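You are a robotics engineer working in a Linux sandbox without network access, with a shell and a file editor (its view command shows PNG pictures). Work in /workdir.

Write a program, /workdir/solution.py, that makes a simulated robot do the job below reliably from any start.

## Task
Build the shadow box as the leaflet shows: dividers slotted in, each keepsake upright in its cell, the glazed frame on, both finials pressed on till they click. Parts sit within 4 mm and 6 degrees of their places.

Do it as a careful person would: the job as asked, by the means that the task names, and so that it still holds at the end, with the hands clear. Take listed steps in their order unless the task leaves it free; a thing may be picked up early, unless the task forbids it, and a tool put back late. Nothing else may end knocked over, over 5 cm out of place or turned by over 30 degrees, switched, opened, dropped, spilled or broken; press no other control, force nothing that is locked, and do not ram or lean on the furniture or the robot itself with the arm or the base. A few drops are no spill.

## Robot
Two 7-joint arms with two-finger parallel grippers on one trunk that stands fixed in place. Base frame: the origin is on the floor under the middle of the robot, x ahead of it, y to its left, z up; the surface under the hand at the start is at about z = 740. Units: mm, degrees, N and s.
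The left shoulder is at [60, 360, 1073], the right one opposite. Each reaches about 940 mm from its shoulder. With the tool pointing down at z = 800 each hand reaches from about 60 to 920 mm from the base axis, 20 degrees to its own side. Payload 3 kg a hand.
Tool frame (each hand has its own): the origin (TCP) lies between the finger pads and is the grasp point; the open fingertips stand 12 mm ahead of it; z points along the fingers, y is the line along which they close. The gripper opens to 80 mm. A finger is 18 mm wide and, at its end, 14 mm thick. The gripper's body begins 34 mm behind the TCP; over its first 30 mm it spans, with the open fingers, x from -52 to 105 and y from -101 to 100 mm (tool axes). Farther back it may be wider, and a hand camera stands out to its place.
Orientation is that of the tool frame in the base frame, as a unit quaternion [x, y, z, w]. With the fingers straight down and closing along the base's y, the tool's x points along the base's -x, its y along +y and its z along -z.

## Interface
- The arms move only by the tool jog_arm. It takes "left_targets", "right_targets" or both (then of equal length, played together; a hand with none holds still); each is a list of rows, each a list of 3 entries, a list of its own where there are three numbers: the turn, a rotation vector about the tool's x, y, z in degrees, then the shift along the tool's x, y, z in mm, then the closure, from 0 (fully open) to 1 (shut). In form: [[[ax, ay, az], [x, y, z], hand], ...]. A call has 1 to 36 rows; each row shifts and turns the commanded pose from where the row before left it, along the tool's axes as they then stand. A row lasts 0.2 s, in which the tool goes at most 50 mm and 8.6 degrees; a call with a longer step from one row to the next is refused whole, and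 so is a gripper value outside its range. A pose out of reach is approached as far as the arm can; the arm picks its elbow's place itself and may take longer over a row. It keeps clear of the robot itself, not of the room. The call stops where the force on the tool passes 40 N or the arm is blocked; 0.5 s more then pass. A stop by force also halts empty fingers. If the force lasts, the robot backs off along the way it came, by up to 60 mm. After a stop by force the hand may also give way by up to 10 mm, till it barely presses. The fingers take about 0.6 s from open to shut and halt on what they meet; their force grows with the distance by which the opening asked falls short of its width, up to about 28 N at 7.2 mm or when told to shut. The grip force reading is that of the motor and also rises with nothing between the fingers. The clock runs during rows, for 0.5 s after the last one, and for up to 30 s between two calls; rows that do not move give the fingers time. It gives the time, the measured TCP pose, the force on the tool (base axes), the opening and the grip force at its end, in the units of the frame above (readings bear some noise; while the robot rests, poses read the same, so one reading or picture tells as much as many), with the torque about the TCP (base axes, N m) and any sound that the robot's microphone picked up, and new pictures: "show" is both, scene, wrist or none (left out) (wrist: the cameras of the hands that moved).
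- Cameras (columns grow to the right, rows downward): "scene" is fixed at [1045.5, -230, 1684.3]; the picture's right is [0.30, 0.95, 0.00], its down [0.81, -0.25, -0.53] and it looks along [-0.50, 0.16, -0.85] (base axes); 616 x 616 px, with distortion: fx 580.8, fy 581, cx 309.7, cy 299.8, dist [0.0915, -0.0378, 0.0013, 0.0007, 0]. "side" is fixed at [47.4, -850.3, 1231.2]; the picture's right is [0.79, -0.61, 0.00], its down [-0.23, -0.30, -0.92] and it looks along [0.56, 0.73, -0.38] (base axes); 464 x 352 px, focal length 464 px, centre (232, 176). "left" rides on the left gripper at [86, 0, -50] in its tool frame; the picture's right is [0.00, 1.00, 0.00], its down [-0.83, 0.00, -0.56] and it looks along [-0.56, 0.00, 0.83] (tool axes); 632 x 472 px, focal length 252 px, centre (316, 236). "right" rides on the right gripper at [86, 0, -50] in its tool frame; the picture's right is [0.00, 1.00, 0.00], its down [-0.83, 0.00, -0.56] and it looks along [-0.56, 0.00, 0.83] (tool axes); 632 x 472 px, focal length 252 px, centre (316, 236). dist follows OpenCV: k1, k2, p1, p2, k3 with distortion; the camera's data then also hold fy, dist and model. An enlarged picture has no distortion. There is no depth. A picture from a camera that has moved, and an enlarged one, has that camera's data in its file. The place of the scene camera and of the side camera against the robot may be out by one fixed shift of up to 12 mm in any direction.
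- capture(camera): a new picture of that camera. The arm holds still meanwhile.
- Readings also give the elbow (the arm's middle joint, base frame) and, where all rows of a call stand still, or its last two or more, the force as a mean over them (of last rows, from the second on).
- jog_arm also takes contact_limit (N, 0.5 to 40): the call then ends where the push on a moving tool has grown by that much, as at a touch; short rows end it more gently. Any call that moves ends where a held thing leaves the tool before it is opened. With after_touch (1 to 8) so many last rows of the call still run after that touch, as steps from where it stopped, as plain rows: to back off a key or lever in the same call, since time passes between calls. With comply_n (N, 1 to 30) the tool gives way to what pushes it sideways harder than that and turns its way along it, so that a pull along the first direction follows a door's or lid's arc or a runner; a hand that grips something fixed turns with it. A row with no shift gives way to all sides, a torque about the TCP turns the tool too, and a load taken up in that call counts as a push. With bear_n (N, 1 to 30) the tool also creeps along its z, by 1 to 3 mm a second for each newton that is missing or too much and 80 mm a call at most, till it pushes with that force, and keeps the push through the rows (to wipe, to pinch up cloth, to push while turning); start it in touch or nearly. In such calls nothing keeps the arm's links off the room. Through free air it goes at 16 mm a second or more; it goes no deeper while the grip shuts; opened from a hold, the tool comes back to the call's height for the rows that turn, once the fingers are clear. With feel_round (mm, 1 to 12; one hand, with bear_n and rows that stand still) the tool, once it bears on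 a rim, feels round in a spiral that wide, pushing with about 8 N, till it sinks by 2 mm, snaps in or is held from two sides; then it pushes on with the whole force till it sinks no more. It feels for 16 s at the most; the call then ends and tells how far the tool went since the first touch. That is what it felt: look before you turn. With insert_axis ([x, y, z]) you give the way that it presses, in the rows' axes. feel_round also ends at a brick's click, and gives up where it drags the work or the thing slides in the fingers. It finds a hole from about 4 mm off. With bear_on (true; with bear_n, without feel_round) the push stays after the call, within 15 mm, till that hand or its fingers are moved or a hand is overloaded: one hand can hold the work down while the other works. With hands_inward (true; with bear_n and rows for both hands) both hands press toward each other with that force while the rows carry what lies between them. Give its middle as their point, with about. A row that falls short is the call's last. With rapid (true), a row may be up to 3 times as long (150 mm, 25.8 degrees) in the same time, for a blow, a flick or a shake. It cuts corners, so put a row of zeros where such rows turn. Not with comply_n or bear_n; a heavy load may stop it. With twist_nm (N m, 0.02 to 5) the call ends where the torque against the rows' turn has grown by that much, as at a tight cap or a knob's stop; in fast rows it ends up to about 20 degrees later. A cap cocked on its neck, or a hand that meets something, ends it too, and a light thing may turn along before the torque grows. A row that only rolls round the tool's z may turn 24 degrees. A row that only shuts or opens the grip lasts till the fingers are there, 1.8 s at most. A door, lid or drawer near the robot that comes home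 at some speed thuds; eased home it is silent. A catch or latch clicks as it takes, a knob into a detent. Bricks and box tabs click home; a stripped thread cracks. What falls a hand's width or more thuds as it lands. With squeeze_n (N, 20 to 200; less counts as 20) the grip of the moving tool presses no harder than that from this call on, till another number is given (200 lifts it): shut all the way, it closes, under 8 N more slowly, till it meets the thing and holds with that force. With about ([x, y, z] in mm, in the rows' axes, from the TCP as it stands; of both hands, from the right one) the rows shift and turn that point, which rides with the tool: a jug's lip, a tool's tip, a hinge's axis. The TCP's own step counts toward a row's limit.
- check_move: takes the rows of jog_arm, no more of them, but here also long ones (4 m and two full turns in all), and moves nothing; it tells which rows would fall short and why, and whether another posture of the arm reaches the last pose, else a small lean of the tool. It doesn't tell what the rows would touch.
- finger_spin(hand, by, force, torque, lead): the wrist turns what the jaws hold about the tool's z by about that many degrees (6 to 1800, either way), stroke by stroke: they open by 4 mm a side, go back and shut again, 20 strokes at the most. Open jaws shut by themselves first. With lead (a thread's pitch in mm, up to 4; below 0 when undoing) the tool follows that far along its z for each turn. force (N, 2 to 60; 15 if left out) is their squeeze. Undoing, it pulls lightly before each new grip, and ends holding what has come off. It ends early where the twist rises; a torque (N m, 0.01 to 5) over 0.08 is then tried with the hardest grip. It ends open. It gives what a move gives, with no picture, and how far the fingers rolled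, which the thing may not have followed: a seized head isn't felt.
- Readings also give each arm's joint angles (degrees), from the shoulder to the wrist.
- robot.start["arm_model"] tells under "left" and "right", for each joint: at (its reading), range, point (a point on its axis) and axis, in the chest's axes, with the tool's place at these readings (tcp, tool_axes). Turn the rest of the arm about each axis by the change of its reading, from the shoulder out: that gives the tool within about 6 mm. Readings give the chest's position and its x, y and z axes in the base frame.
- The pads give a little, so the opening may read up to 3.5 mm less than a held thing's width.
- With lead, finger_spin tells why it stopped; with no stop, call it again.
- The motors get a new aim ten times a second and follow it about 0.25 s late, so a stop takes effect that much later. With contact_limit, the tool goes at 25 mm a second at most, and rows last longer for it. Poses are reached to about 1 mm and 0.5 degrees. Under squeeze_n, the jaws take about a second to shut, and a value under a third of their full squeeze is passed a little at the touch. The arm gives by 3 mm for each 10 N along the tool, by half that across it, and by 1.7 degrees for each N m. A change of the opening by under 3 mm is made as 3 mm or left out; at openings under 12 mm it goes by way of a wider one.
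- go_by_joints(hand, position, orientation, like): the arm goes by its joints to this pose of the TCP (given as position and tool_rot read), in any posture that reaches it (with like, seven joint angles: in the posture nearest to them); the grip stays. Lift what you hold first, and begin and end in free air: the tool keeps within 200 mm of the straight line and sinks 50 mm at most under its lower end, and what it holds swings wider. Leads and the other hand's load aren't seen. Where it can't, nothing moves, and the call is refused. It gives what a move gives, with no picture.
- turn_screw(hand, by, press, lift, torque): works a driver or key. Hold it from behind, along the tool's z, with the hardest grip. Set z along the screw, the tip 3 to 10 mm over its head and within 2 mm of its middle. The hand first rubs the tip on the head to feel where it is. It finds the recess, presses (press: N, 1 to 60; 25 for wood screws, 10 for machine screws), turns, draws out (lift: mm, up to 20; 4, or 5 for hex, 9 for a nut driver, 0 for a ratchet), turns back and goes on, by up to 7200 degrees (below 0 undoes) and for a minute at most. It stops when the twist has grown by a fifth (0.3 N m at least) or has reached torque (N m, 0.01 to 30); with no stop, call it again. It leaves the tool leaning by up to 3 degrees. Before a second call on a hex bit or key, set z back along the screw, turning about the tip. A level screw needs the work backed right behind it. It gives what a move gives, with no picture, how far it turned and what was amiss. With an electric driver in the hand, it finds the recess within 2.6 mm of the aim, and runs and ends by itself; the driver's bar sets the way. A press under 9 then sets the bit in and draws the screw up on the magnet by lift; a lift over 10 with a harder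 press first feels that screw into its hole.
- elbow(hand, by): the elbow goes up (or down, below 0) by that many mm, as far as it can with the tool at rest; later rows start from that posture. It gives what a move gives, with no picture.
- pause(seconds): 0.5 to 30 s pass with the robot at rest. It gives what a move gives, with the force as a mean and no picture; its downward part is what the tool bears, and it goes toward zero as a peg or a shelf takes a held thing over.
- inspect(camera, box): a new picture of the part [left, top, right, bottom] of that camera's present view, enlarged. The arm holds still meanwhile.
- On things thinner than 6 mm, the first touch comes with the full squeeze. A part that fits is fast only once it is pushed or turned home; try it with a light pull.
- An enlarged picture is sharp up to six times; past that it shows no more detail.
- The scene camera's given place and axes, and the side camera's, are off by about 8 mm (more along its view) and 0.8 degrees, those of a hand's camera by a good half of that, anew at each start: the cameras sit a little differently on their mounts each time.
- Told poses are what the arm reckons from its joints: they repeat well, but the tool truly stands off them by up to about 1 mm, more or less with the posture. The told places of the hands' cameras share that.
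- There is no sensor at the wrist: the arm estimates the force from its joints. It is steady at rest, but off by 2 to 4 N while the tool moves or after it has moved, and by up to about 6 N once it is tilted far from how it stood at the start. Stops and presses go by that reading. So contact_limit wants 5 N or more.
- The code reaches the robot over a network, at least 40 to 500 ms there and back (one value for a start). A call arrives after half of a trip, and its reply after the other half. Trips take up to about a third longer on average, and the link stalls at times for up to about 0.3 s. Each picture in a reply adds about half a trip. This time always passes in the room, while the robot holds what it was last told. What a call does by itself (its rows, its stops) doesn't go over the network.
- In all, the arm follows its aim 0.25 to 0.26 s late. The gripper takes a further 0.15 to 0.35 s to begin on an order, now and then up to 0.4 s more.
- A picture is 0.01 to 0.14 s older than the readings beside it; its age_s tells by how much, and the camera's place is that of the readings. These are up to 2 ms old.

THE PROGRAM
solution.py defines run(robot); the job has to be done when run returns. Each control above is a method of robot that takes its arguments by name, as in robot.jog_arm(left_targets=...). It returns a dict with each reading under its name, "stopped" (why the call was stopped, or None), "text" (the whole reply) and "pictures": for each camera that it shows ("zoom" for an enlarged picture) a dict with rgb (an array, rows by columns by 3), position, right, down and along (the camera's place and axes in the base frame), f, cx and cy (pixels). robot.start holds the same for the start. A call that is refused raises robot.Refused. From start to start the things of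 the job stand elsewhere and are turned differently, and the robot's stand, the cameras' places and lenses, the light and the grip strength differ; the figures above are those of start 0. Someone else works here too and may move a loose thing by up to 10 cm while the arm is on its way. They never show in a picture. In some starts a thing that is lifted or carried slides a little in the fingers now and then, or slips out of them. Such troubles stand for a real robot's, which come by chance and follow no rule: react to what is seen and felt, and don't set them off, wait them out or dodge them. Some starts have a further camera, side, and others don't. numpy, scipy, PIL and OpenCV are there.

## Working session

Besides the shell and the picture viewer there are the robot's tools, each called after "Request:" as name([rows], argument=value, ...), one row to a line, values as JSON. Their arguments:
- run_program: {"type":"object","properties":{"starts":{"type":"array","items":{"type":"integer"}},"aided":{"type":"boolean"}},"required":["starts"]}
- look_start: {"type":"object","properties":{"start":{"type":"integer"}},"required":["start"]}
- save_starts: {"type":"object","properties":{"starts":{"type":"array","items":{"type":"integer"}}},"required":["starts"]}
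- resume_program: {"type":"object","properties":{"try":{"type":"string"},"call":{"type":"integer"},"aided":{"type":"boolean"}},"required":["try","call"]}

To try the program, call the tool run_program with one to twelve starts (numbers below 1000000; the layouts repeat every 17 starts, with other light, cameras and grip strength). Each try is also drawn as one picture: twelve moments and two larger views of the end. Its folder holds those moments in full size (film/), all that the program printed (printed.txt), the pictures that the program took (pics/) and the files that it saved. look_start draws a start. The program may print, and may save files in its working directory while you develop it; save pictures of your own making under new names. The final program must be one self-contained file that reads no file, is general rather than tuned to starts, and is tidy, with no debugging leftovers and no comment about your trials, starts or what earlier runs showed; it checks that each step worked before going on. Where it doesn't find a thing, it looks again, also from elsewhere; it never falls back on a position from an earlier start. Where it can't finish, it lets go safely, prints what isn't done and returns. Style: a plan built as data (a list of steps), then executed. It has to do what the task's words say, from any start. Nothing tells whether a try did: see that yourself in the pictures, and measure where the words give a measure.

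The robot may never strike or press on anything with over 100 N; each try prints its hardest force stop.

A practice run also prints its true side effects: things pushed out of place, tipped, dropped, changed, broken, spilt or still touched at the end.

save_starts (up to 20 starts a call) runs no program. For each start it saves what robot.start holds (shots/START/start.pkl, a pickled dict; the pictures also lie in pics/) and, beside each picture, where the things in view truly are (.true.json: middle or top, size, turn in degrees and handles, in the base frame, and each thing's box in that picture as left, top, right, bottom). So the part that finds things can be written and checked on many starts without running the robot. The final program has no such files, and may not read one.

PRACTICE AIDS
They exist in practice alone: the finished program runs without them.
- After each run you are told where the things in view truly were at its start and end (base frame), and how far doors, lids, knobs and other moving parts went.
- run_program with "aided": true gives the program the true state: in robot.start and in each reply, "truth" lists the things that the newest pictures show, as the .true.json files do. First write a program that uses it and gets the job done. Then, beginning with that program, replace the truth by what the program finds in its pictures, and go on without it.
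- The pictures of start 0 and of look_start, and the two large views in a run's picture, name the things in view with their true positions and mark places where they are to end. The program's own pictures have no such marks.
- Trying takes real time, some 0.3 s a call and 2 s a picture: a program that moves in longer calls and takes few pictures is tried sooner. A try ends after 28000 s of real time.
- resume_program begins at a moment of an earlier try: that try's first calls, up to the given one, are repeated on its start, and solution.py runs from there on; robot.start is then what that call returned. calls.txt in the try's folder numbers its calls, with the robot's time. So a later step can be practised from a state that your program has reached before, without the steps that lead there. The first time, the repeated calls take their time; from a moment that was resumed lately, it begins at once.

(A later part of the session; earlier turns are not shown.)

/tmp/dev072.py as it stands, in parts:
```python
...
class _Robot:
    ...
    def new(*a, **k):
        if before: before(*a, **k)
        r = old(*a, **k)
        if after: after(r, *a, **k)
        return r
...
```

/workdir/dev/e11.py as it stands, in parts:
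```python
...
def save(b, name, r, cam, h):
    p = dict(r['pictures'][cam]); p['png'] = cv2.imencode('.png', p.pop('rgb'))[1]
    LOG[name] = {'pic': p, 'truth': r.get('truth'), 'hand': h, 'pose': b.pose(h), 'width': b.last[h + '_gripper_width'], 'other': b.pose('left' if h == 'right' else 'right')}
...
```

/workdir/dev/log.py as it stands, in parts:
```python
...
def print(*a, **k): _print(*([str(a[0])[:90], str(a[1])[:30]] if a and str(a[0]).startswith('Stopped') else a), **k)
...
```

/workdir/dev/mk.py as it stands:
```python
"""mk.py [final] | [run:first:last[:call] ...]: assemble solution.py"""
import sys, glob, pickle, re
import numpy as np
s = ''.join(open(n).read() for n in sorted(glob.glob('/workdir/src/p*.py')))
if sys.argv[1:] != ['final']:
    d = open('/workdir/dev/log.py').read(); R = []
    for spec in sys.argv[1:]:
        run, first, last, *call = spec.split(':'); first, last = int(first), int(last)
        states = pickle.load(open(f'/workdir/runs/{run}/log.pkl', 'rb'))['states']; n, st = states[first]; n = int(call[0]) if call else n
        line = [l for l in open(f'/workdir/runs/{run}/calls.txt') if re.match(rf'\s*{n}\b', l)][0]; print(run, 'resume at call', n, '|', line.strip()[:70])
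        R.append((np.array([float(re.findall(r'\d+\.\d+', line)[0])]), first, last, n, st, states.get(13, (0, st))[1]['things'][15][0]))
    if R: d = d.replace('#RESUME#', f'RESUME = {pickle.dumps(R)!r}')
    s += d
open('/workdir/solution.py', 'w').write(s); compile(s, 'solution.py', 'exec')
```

View /workdir/runs/075_start244/film.png

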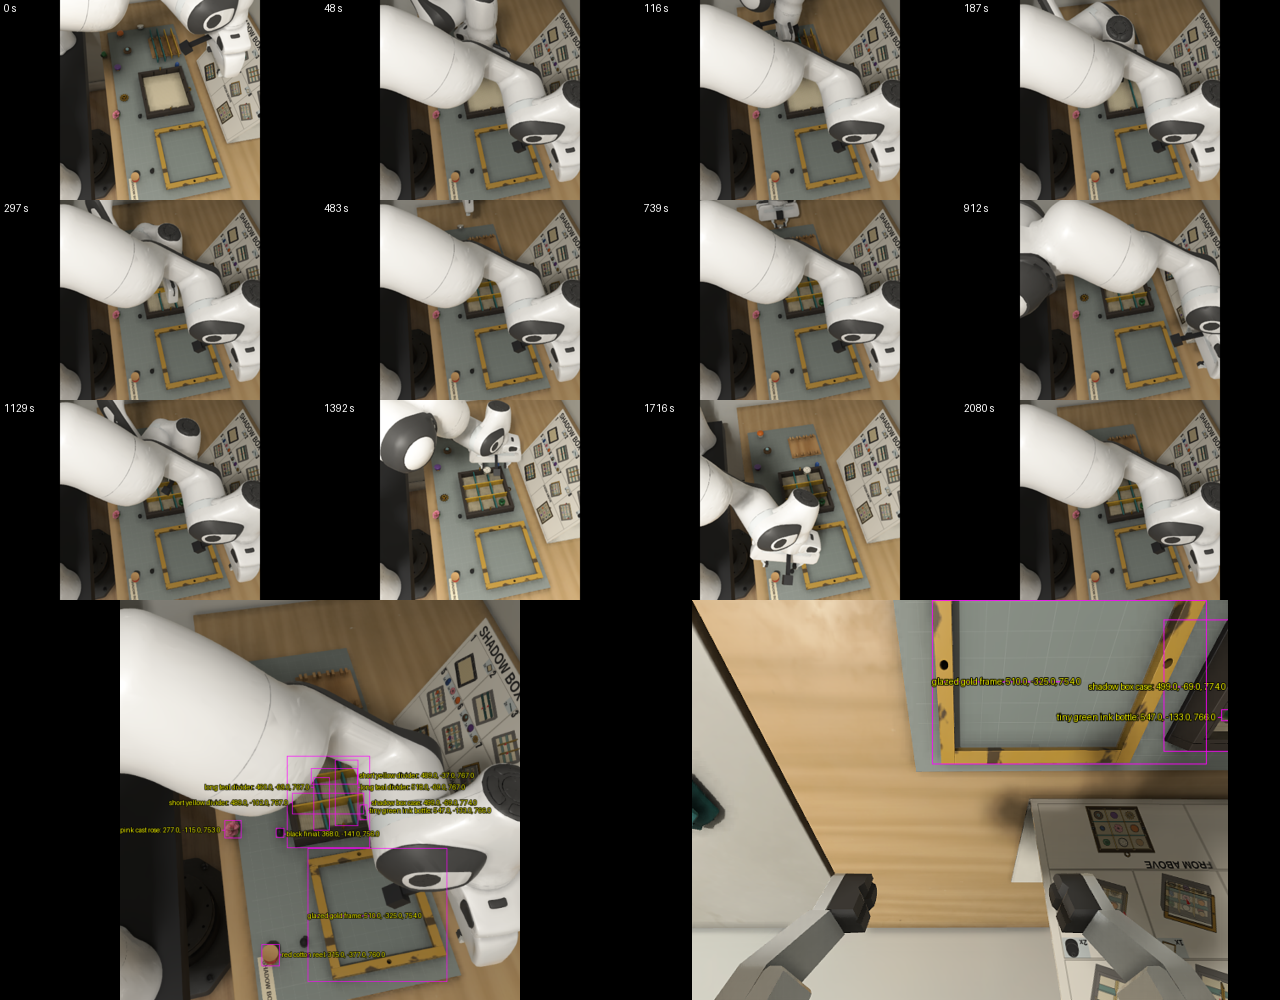

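View /tmp/line_075_start244.png

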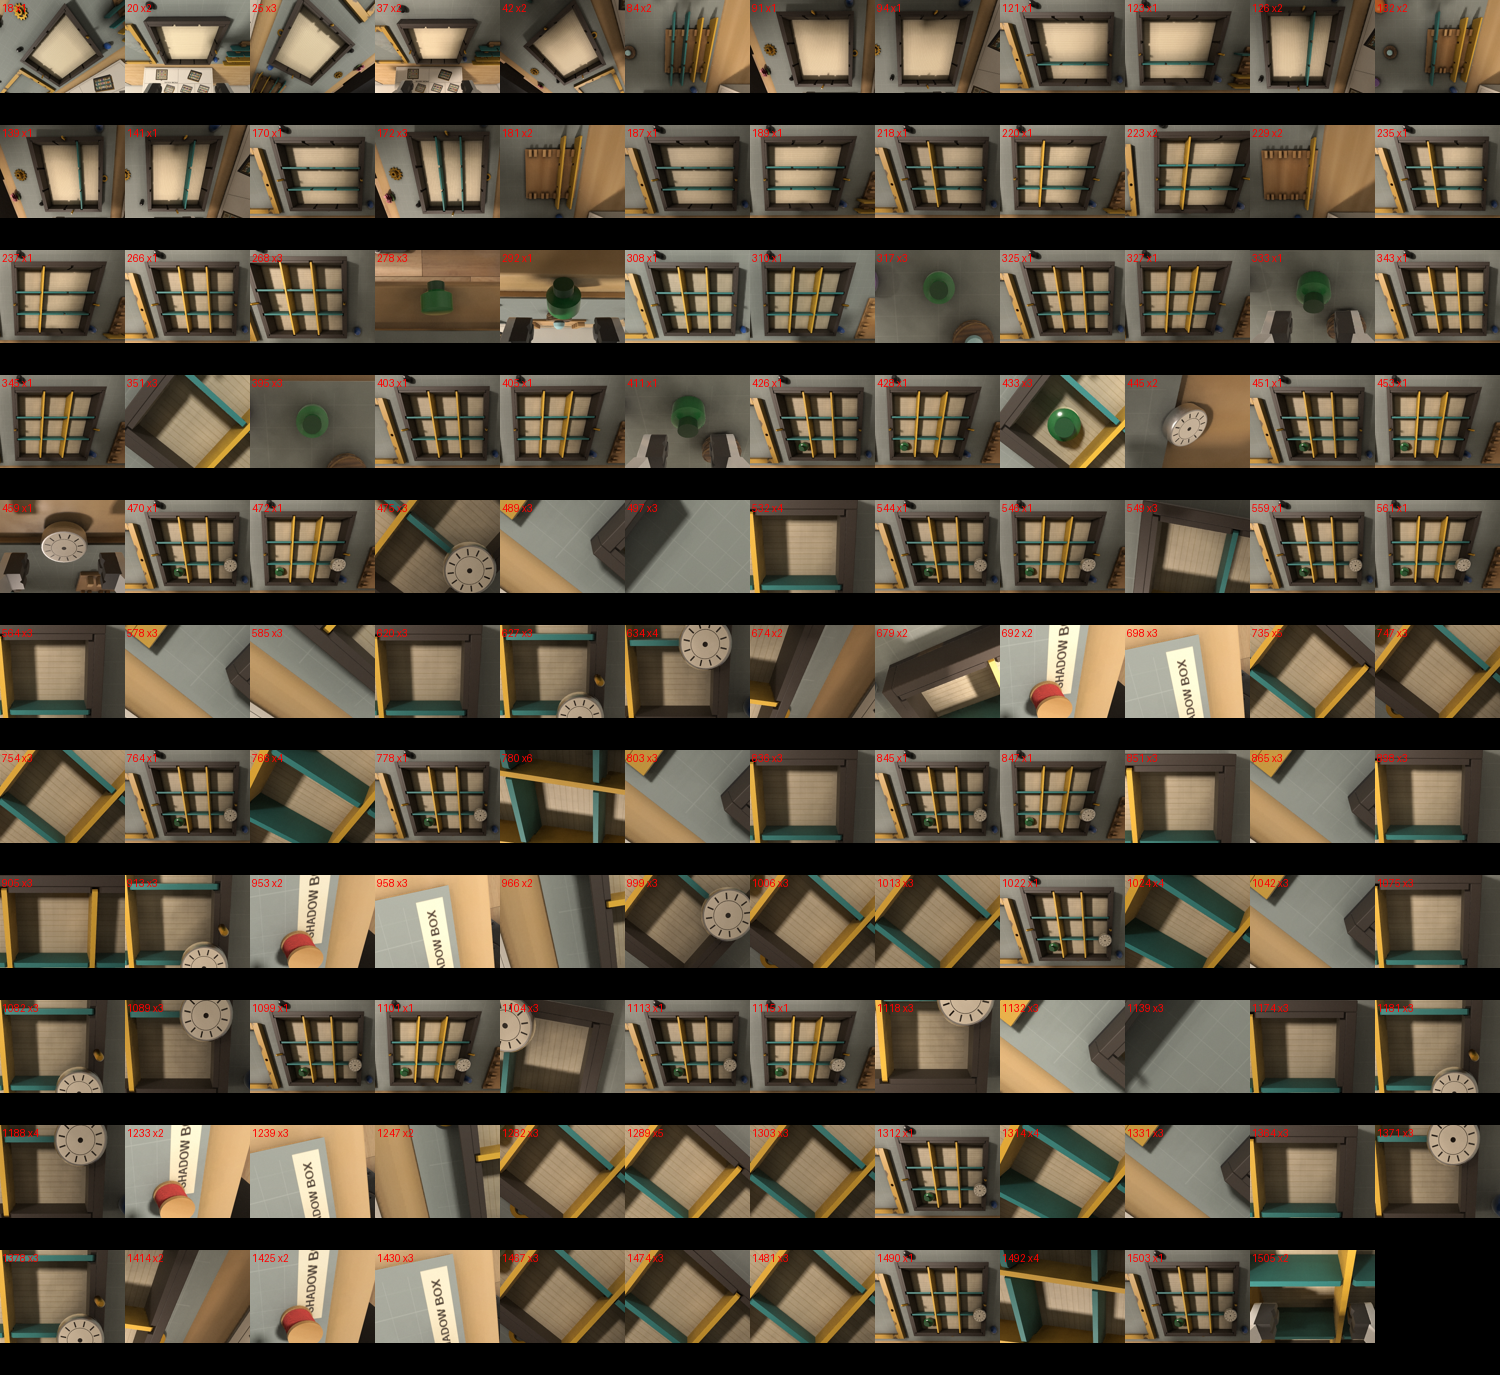

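```bash
cd /workdir; cat > /tmp/m075.py <<'E'
import numpy as np
# case x,y,yaw; 4 dividers; reel watch bottle toad rose thimble cog knob nest; frame; finial
D={
243:[(502,-51,-91),(463,-50),(492,-84),(522,-51),(492,-17),(551,16),(550,-50),(548,-117),(494,16),(492,-50),(491,-116),(435,16),(434,-50),(433,-115),(492,-50),(493,53)],
245:[(599,2,-91),(561,3),(589,-31),(619,2),(590,36),(648,67),(646,0),(646,-65),(590,69),(590,2),(588,-64),(533,69),(531,2),(530,-63),(590,3),(591,105)],
246:[(649,-48,-91),(611,-47),(639,-81),(669,-48),(641,-16),(698,16),(698,-48),(697,-113),(640,18),(641,-47),(639,-113),(584,16),(582,-46),(580,-112),(641,-49),(638,-151)],
247:[(646,0,-88),(607,-1),(637,-34),(665,1),(636,33),(692,68),(694,2),(696,-65),(634,66),(637,-2),(639,-66),(576,62),(577,-2),(581,-69),(635,1),(640,-103)],
248:[(548,3,-89),(510,3),(539,-30),(567,4),(538,36),(594,70),(597,2),(598,-62),(537,66),(540,2),(540,-63),(480,68),(481,2),(482,-64),(538,4),(537,106)],
249:[(550,-49,-89),(569,-49),(541,-83),(512,-50),(540,-16),(599,18),(599,-48),(598,-115),(539,17),(541,-48),(540,-115),(482,15),(482,-49),(483,-115),(540,-49),(542,-153)],
250:[(499,-2,-91),(460,-1),(489,-35),(519,-2),(490,31),(547,64),(547,-2),(547,-69),(489,64),(489,-1),(487,-68),(431,65),(430,-1),(431,-68),(488,-1),(488,-105)],
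251:[(699,0,-90),(662,0),(690,-34),(719,0),(690,33),(749,65),(748,-1),(747,-67),(690,65),(690,0),(689,-67),(633,65),(632,-1),(632,-66),(690,-1),(691,103)],
252:[(500,1,-90),(520,1),(490,-33),(462,1),(491,34),(549,68),(548,1),(550,-65),(490,67),(491,-1),(492,-65),(432,67),(432,1),(433,-65),(491,1),(491,-102)],
253:[(745,-50,-92),(707,-49),(735,-83),(765,-51),(737,-16),(796,14),(794,-53),(792,-118),(739,16),(735,-49),(732,-116),(680,19),(679,-48),(675,-113),(735,-50),(732,-153)],
254:[(750,52,-91),(712,53),(741,19),(770,51),(741,85),(801,116),(800,54),(799,-13),(742,117),(741,53),(739,-14),(685,119),(682,53),(681,-13),(741,52),(739,-51)]}
names='div div div div reel watch bottle toadstool rose thimble cog knob nest frame finial'.split()
P={'div':[(0,29),(0,-29),(33,0),(-33,0)],'reel':[(-66,58)],'watch':[(0,58)],'bottle':[(66,58)],'toadstool':[(-66,0)],'rose':[(0,0)],'thimble':[(66,0)],'cog':[(-66,-58)],'knob':[(0,-58)],'nest':[(66,-58)],'frame':[(0,0)],'finial':[(103,0),(-103,0)]}
for s,d in D.items():
    x,y,a=d[0]; a=np.radians(a); R=np.array([[np.cos(a),-np.sin(a)],[np.sin(a),np.cos(a)]]); o=np.array([x,y])-R@(0,9.5)
    e=[min(np.linalg.norm(R.T@(np.array(p)-o)-q) for q in P[n]) for n,p in zip(names,d[1:])]
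    print(s,'worst %.1f mm'%max(e),names[int(np.argmax(e))])
E
python /tmp/m075.py; cat runs/075_start2*/printed.txt | cut -c1-80; python - <<'E'
import glob
from PIL import Image, ImageDraw
W=Image.new('RGB',(1500,6*250))
for i,s in enumerate([243,*range(245,255)]):
    fs=sorted(glob.glob(f'/workdir/runs/075_start{s}/pics/*zoom*.png'),key=lambda f:int(f.split('/')[-1].split('_')[0]))
    # the last close views: frame, then the last finial
    for j,f in enumerate([fs[-6],fs[-4]]):
        im=Image.open(f).convert('RGB'); im.thumbnail((370,250)); ImageDraw.Draw(im).text((3,3),f'{s} {f.split("/")[-1]}',fill='red')
        W.paste(im,((i%2)*750+j*375,(i//2)*250))
W.save('/tmp/ends075.png')
E
```

```text
243 worst 2.0 mm reel
245 worst 1.9 mm watch
246 worst 3.4 mm cog
247 worst 2.0 mm frame
248 worst 2.8 mm toadstool
249 worst 1.9 mm bottle
250 worst 1.9 mm reel
251 worst 1.8 mm reel
252 worst 2.1 mm rose
253 worst 1.5 mm knob
254 worst 3.2 mm watch
Stopped: the fingers missed the watch face. Not done: stand in the watch face at
```

View /tmp/ends075.png

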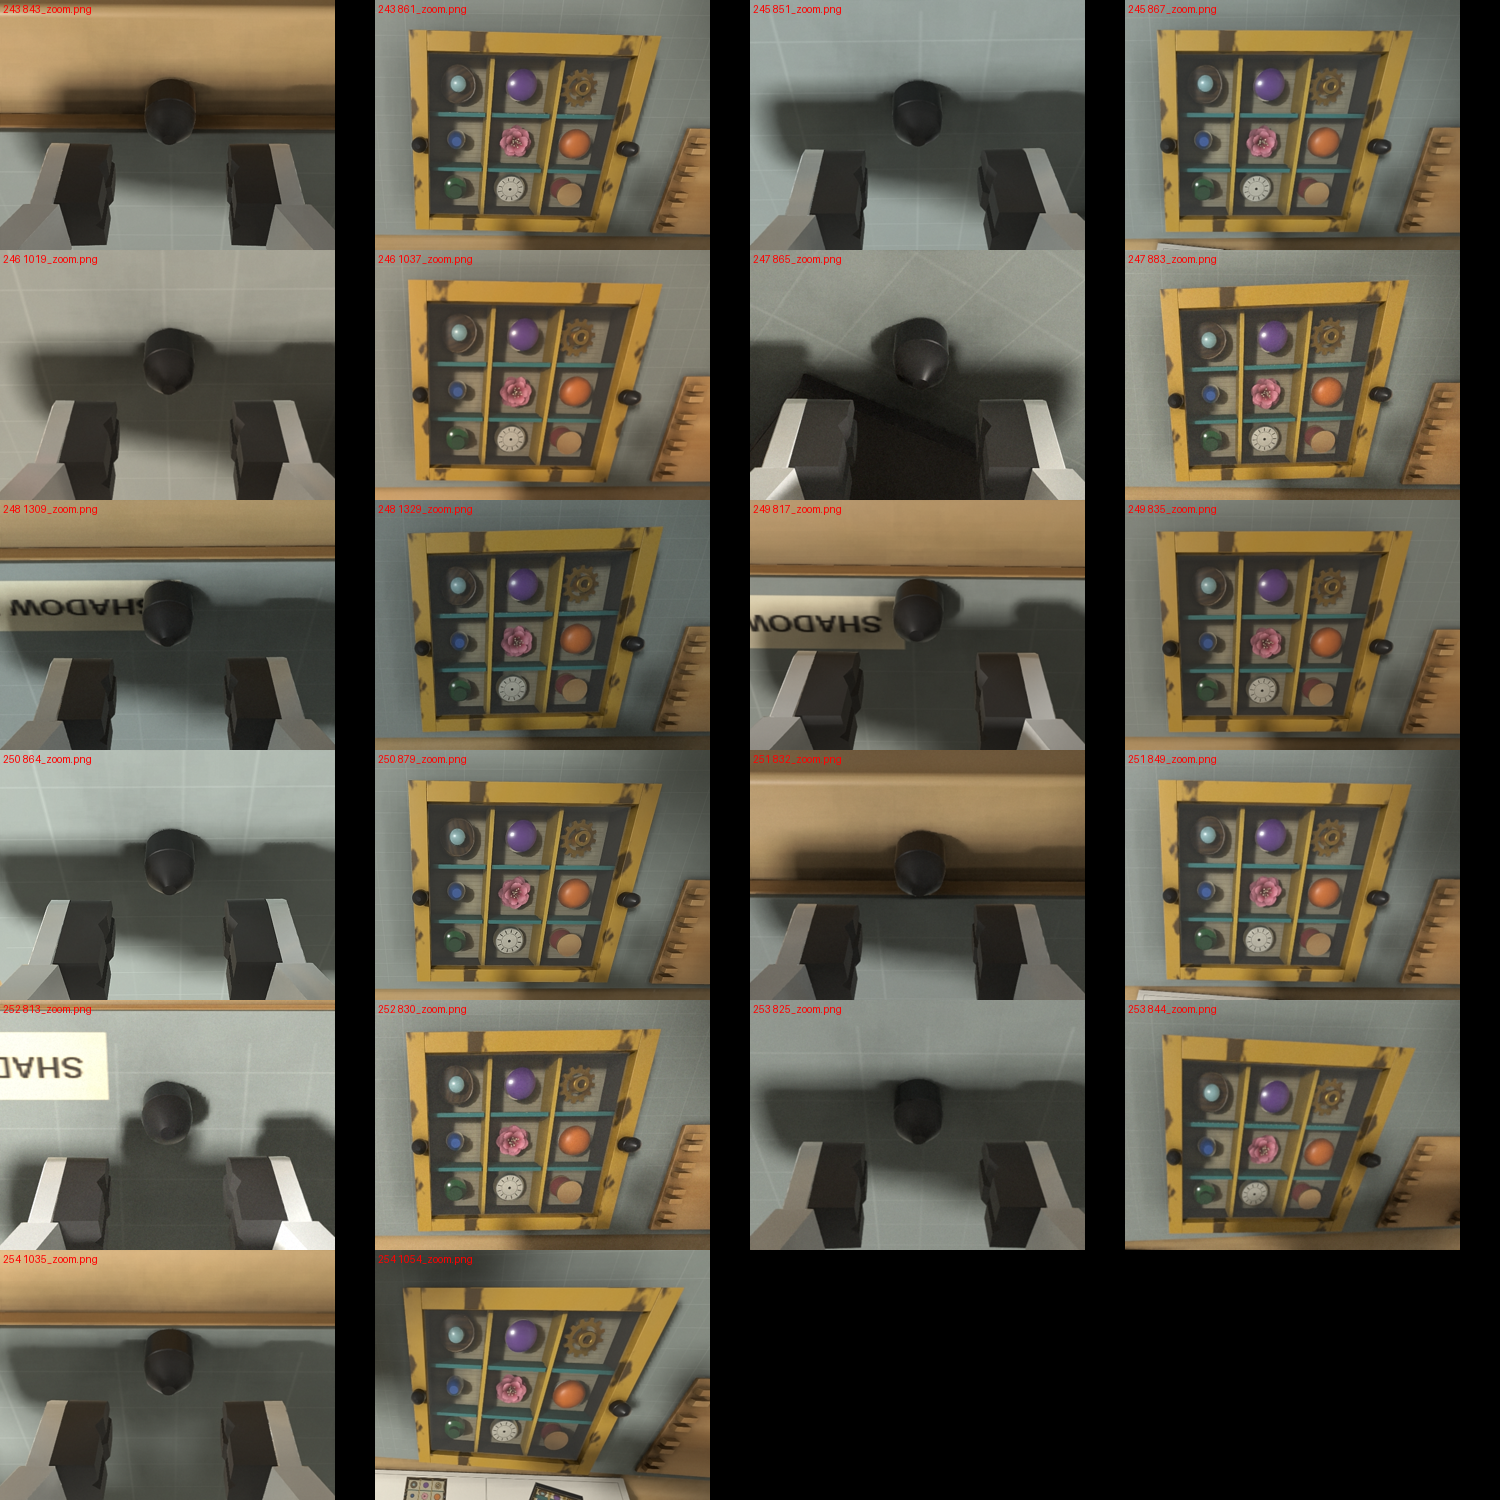

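```bash
cd /workdir; python dev/mk.py
```

```text
(no output)
```

Request:
run_program(starts=[244,247,253,254,246,248], aided=true)

```text
start 244: the program ran to its end; ended at 1505 s after 910 calls; force stops 0; side effects: none; picture: runs/076_start244/film.png
truly, at the start (base frame, mm): shadow box case middle [500.0, -50.0, 774.0], turned -90.0 degrees; long teal divider middle [494.0, 220.0, 766.0], turned -90.0 degrees; short yellow divider middle [562.0, 220.0, 766.0], turned -90.0 degrees; long teal divider middle [528.0, 220.0, 766.0], turned -90.0 degrees; short yellow divider middle [596.0, 220.0, 766.0], turned -90.0 degrees; red cotton reel middle [315.0, -377.0, 760.0], turned 155.0 degrees; white watch face middle [455.0, 380.0, 750.0], turned -46.0 degrees; tiny green ink bottle middle [254.0, 222.0, 752.0], turned -26.0 degrees; orange toadstool middle [348.0, 338.0, 761.0], turned 159.0 degrees; pink cast rose middle [277.0, -116.0, 753.0], turned 162.0 degrees; blue thimble middle [577.0, 89.0, 759.0], turned 42.0 degrees; gold cog middle [318.0, -38.0, 754.0], turned 88.0 degrees; purple china knob middle [310.0, 124.0, 759.0], turned -148.0 degrees; small brown nest middle [367.0, 222.0, 760.0], turned -79.0 degrees; glazed gold frame middle [510.0, -325.0, 754.0], turned -90.0 degrees; black finial middle [368.0, -141.0, 756.0], turned -93.0 degrees
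truly, at the end (base frame, mm): shadow box case middle [499.0, -50.0, 774.0], turned -90.0 degrees; long teal divider middle [461.0, -49.0, 767.0], turned -90.0 degrees; short yellow divider middle [490.0, -83.0, 767.0], turned 0.0 degrees; long teal divider middle [518.0, -49.0, 767.0], turned -90.0 degrees; short yellow divider middle [490.0, -16.0, 767.0], turned 0.0 degrees; red cotton reel middle [548.0, 17.0, 766.0], turned 155.0 degrees; white watch face middle [549.0, -50.0, 759.0], turned 45.0 degrees; tiny green ink bottle middle [547.0, -115.0, 766.0], turned 14.0 degrees; orange toadstool middle [490.0, 17.0, 767.0], turned 123.0 degrees; pink cast rose middle [491.0, -49.0, 763.0], turned -159.0 degrees; blue thimble middle [489.0, -115.0, 765.0], turned 42.0 degrees; gold cog middle [432.0, 16.0, 760.0], turned 88.0 degrees; purple china knob middle [432.0, -49.0, 765.0], turned 177.0 degrees; small brown nest middle [432.0, -115.0, 766.0], turned -79.0 degrees; glazed gold frame middle [490.0, -49.0, 788.0], turned -90.0 degrees; black finial middle [490.0, -153.0, 803.0], turned -93.0 degrees
1449s cpu 164s n 910 FINAL ; 241:aside ink bottle; 505:slide; 532:slide

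start 247: the program ran to its end; ended at 1447 s after 851 calls; force stops 0; side effects: none; picture: runs/076_start247/film.png
truly, at the start (base frame, mm): shadow box case middle [649.0, 0.0, 774.0], turned -90.0 degrees; long teal divider middle [644.0, 270.0, 766.0], turned -90.0 degrees; short yellow divider middle [712.0, 270.0, 766.0], turned -90.0 degrees; long teal divider middle [678.0, 270.0, 766.0], turned -90.0 degrees; short yellow divider middle [746.0, 270.0, 766.0], turned -90.0 degrees; red cotton reel middle [490.0, -70.0, 760.0], turned -90.0 degrees; white watch face middle [501.0, 303.0, 753.0], turned 93.0 degrees; tiny green ink bottle middle [540.0, 395.0, 760.0], turned 80.0 degrees; orange toadstool middle [659.0, 403.0, 761.0], turned 79.0 degrees; pink cast rose middle [420.0, -25.0, 749.0], turned 149.0 degrees; blue thimble middle [422.0, 164.0, 751.0], turned -88.0 degrees; gold cog middle [444.0, 62.0, 754.0], turned 139.0 degrees; purple china knob middle [463.0, -167.0, 759.0], turned 104.0 degrees; small brown nest middle [481.0, 200.0, 760.0], turned 103.0 degrees; glazed gold frame middle [660.0, -275.0, 754.0], turned -90.0 degrees; black finial middle [613.0, -130.0, 756.0], turned 179.0 degrees
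truly, at the end (base frame, mm): shadow box case middle [647.0, 1.0, 774.0], turned -90.0 degrees; long teal divider middle [608.0, 1.0, 767.0], turned -90.0 degrees; short yellow divider middle [637.0, -32.0, 767.0], turned 0.0 degrees; long teal divider middle [667.0, 1.0, 767.0], turned -90.0 degrees; short yellow divider middle [638.0, 33.0, 767.0], turned 0.0 degrees; red cotton reel middle [694.0, 66.0, 766.0], turned -91.0 degrees; white watch face middle [695.0, 1.0, 759.0], turned 92.0 degrees; tiny green ink bottle middle [694.0, -65.0, 766.0], turned 78.0 degrees; orange toadstool middle [637.0, 66.0, 767.0], turned 42.0 degrees; pink cast rose middle [638.0, 0.0, 763.0], turned 104.0 degrees; blue thimble middle [637.0, -65.0, 765.0], turned -125.0 degrees; gold cog middle [580.0, 65.0, 760.0], turned 144.0 degrees; purple china knob middle [579.0, 3.0, 765.0], turned 67.0 degrees; small brown nest middle [580.0, -64.0, 766.0], turned 103.0 degrees; glazed gold frame middle [637.0, 0.0, 788.0], turned -91.0 degrees; black finial middle [637.0, -102.0, 803.0], turned 73.0 degrees
1389s cpu 126s n 851 FINAL ; 21:right camera did not make out case; 241:stopped in row 6 (left hand): held thing

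start 253: the program ran to its end; ended at 1260 s after 802 calls; force stops 0; side effects: none; picture: runs/076_start253/film.png
truly, at the start (base frame, mm): shadow box case middle [750.0, -50.0, 774.0], turned -90.0 degrees; long teal divider middle [744.0, 220.0, 766.0], turned -90.0 degrees; short yellow divider middle [812.0, 220.0, 766.0], turned -90.0 degrees; long teal divider middle [778.0, 220.0, 766.0], turned -90.0 degrees; short yellow divider middle [846.0, 220.0, 766.0], turned -90.0 degrees; red cotton reel middle [595.0, 133.0, 760.0], turned -78.0 degrees; white watch face middle [594.0, 308.0, 753.0], turned -47.0 degrees; tiny green ink bottle middle [522.0, 113.0, 756.0], turned 82.0 degrees; orange toadstool middle [580.0, 248.0, 761.0], turned -15.0 degrees; pink cast rose middle [605.0, 80.0, 757.0], turned -5.0 degrees; blue thimble middle [630.0, 249.0, 759.0], turned -50.0 degrees; gold cog middle [565.0, 4.0, 754.0], turned 45.0 degrees; purple china knob middle [521.0, -301.0, 755.0], turned -83.0 degrees; small brown nest middle [677.0, 302.0, 760.0], turned -86.0 degrees; glazed gold frame middle [741.0, -386.0, 754.0], turned -102.0 degrees; black finial middle [751.0, -186.0, 756.0], turned -179.0 degrees
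truly, at the end (base frame, mm): shadow box case middle [746.0, -49.0, 774.0], turned -91.0 degrees; long teal divider middle [707.0, -48.0, 767.0], turned -91.0 degrees; short yellow divider middle [736.0, -82.0, 767.0], turned -1.0 degrees; long teal divider middle [765.0, -49.0, 767.0], turned -91.0 degrees; short yellow divider middle [736.0, -15.0, 767.0], turned -1.0 degrees; red cotton reel middle [795.0, 16.0, 766.0], turned -79.0 degrees; white watch face middle [794.0, -49.0, 759.0], turned -48.0 degrees; tiny green ink bottle middle [793.0, -116.0, 766.0], turned 81.0 degrees; orange toadstool middle [738.0, 17.0, 767.0], turned 20.0 degrees; pink cast rose middle [735.0, -51.0, 763.0], turned 28.0 degrees; blue thimble middle [734.0, -114.0, 765.0], turned -69.0 degrees; gold cog middle [680.0, 19.0, 760.0], turned 44.0 degrees; purple china knob middle [678.0, -47.0, 765.0], turned -48.0 degrees; small brown nest middle [676.0, -113.0, 766.0], turned -87.0 degrees; glazed gold frame middle [735.0, -49.0, 788.0], turned -91.0 degrees; black finial middle [734.0, -152.0, 803.0], turned 98.0 degrees
1253s cpu 107s n 802 FINAL rose[-1.5 -2.2  0.2]t0

start 254: the program ran to its end; ended at 3035 s after 1920 calls; force stops 0; side effects: none; picture: runs/076_start254/film.png
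truly, at the start (base frame, mm): shadow box case middle [750.0, 50.0, 774.0], turned -90.0 degrees; long teal divider middle [744.0, 320.0, 766.0], turned -90.0 degrees; short yellow divider middle [812.0, 320.0, 766.0], turned -90.0 degrees; long teal divider middle [778.0, 320.0, 766.0], turned -90.0 degrees; short yellow divider middle [846.0, 320.0, 766.0], turned -90.0 degrees; red cotton reel middle [543.0, 72.0, 760.0], turned 98.0 degrees; white watch face middle [600.0, 76.0, 753.0], turned -29.0 degrees; tiny green ink bottle middle [524.0, 158.0, 756.0], turned 84.0 degrees; orange toadstool middle [649.0, 528.0, 753.0], turned 1.0 degrees; pink cast rose middle [589.0, -260.0, 757.0], turned -127.0 degrees; blue thimble middle [693.0, 483.0, 751.0], turned -147.0 degrees; gold cog middle [530.0, 285.0, 752.0], turned 103.0 degrees; purple china knob middle [619.0, 275.0, 759.0], turned -149.0 degrees; small brown nest middle [633.0, 355.0, 760.0], turned 93.0 degrees; glazed gold frame middle [760.0, -225.0, 754.0], turned -90.0 degrees; black finial middle [587.0, -23.0, 756.0], turned -44.0 degrees
truly, at the end (base frame, mm): shadow box case middle [748.0, 51.0, 774.0], turned -92.0 degrees; long teal divider middle [711.0, 52.0, 767.0], turned -92.0 degrees; short yellow divider middle [739.0, 19.0, 767.0], turned -2.0 degrees; long teal divider middle [768.0, 50.0, 767.0], turned -92.0 degrees; short yellow divider middle [741.0, 84.0, 767.0], turned -2.0 degrees; red cotton reel middle [800.0, 115.0, 766.0], turned 96.0 degrees; white watch face middle [799.0, 50.0, 759.0], turned -29.0 degrees; tiny green ink bottle middle [798.0, -16.0, 766.0], turned 79.0 degrees; orange toadstool middle [741.0, 117.0, 767.0], turned 101.0 degrees; pink cast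 rose middle [742.0, 52.0, 763.0], turned -93.0 degrees; blue thimble middle [736.0, -12.0, 765.0], turned -93.0 degrees; gold cog middle [685.0, 120.0, 760.0], turned 115.0 degrees; purple china knob middle [681.0, 54.0, 765.0], turned -116.0 degrees; small brown nest middle [679.0, -11.0, 766.0], turned 91.0 degrees; glazed gold frame middle [739.0, 52.0, 788.0], turned -91.0 degrees; black finial middle [736.0, -52.0, 803.0], turned -32.0 degrees
2974s cpu 297s n 1920 FINAL ink bo[ 3.8  0.7 -0.5]t0 watch [ 2.5  0.7 -0.5]t0 thimbl[-0.2  2.6  0. ]t0 rose[3.5 0.7 0.2]t0; 512:aside toadstool; 515:relay; 744:redo ink bo; 863:redo glazed; 902:redo ink bo; 909:redo watch ; 916:slide; 939:slide; 956:redo cotton; 963:slide; 980:redo toadst; 987:slide; 1033:redo ink bo; 1077:redo rose; 1084:slide; 1104

start 246: the program ran to its end; ended at 1694 s after 1009 calls; force stops 0; side effects: none; picture: runs/076_start246/film.png
truly, at the start (base frame, mm): shadow box case middle [650.0, -50.0, 774.0], turned -90.0 degrees; long teal divider middle [644.0, 220.0, 766.0], turned -90.0 degrees; short yellow divider middle [712.0, 220.0, 766.0], turned -90.0 degrees; long teal divider middle [678.0, 220.0, 766.0], turned -90.0 degrees; short yellow divider middle [746.0, 220.0, 766.0], turned -90.0 degrees; red cotton reel middle [426.0, 29.0, 758.0], turned -137.0 degrees; white watch face middle [541.0, 235.0, 753.0], turned 14.0 degrees; tiny green ink bottle middle [466.0, 187.0, 760.0], turned -132.0 degrees; orange toadstool middle [497.0, 108.0, 761.0], turned -108.0 degrees; pink cast rose middle [436.0, -288.0, 757.0], turned -119.0 degrees; blue thimble middle [457.0, 273.0, 759.0], turned -120.0 degrees; gold cog middle [419.0, -114.0, 750.0], turned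 152.0 degrees; purple china knob middle [447.0, -52.0, 759.0], turned -89.0 degrees; small brown nest middle [493.0, 326.0, 760.0], turned 117.0 degrees; glazed gold frame middle [638.0, -349.0, 754.0], turned -4.0 degrees; black finial middle [425.0, -336.0, 748.0], turned 60.0 degrees
truly, at the end (base frame, mm): shadow box case middle [645.0, -48.0, 774.0], turned -91.0 degrees; long teal divider middle [665.0, -48.0, 767.0], turned -90.0 degrees; short yellow divider middle [636.0, -82.0, 767.0], turned -1.0 degrees; long teal divider middle [607.0, -48.0, 767.0], turned -91.0 degrees; short yellow divider middle [637.0, -16.0, 767.0], turned -1.0 degrees; red cotton reel middle [694.0, 18.0, 766.0], turned -122.0 degrees; white watch face middle [694.0, -49.0, 759.0], turned 13.0 degrees; tiny green ink bottle middle [693.0, -113.0, 766.0], turned -133.0 degrees; orange toadstool middle [636.0, 18.0, 767.0], turned -74.0 degrees; pink cast rose middle [635.0, -47.0, 763.0], turned -83.0 degrees; blue thimble middle [635.0, -113.0, 765.0], turned -85.0 degrees; gold cog middle [579.0, 18.0, 760.0], turned 154.0 degrees; purple china knob middle [578.0, -47.0, 765.0], turned -54.0 degrees; small brown nest middle [576.0, -114.0, 766.0], turned 117.0 degrees; glazed gold frame middle [636.0, -47.0, 788.0], turned 90.0 degrees; black finial middle [637.0, 55.0, 803.0], turned 60.0 degrees
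1719s cpu 247s n 1009 FINAL ; 522:nest has been moved; 734:aside finial; 767:aside finial; 771:finial has been moved; 791:aside finial

start 248: the program ran to its end; ended at 1374 s after 825 calls; force stops 0; side effects: none; picture: runs/076_start248/film.png
truly, at the start (base frame, mm): shadow box case middle [549.0, 0.0, 774.0], turned -90.0 degrees; long teal divider middle [544.0, 270.0, 766.0], turned -90.0 degrees; short yellow divider middle [612.0, 270.0, 766.0], turned -90.0 degrees; long teal divider middle [578.0, 270.0, 766.0], turned -90.0 degrees; short yellow divider middle [646.0, 270.0, 766.0], turned -90.0 degrees; red cotton reel middle [324.0, -238.0, 757.0], turned 108.0 degrees; white watch face middle [426.0, 231.0, 753.0], turned -76.0 degrees; tiny green ink bottle middle [398.0, 411.0, 760.0], turned -159.0 degrees; orange toadstool middle [405.0, 299.0, 761.0], turned 177.0 degrees; pink cast rose middle [414.0, -343.0, 757.0], turned -35.0 degrees; blue thimble middle [453.0, 360.0, 759.0], turned 41.0 degrees; gold cog middle [325.0, 46.0, 751.0], turned -32.0 degrees; purple china knob middle [408.0, 159.0, 759.0], turned -41.0 degrees; small brown nest middle [343.0, 301.0, 760.0], turned -34.0 degrees; glazed gold frame middle [560.0, -275.0, 754.0], turned -90.0 degrees; black finial middle [349.0, -327.0, 756.0], turned 26.0 degrees
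truly, at the end (base frame, mm): shadow box case middle [550.0, 1.0, 774.0], turned -89.0 degrees; long teal divider middle [511.0, 1.0, 767.0], turned -89.0 degrees; short yellow divider middle [540.0, -32.0, 767.0], turned 1.0 degrees; long teal divider middle [569.0, 1.0, 767.0], turned -89.0 degrees; short yellow divider middle [540.0, 35.0, 767.0], turned 1.0 degrees; red cotton reel middle [597.0, 69.0, 766.0], turned 110.0 degrees; white watch face middle [598.0, 3.0, 759.0], turned -74.0 degrees; tiny green ink bottle middle [598.0, -63.0, 766.0], turned -160.0 degrees; orange toadstool middle [539.0, 67.0, 767.0], turned 142.0 degrees; pink cast rose middle [541.0, 1.0, 763.0], turned -70.0 degrees; blue thimble middle [541.0, -64.0, 765.0], turned 6.0 degrees; gold cog middle [481.0, 66.0, 760.0], turned -28.0 degrees; purple china knob middle [482.0, 0.0, 765.0], turned -74.0 degrees; small brown nest middle [483.0, -65.0, 766.0], turned -34.0 degrees; glazed gold frame middle [540.0, 2.0, 788.0], turned -89.0 degrees; black finial middle [539.0, 104.0, 803.0], turned 27.0 degrees
1355s cpu 109s n 825 FINAL
```

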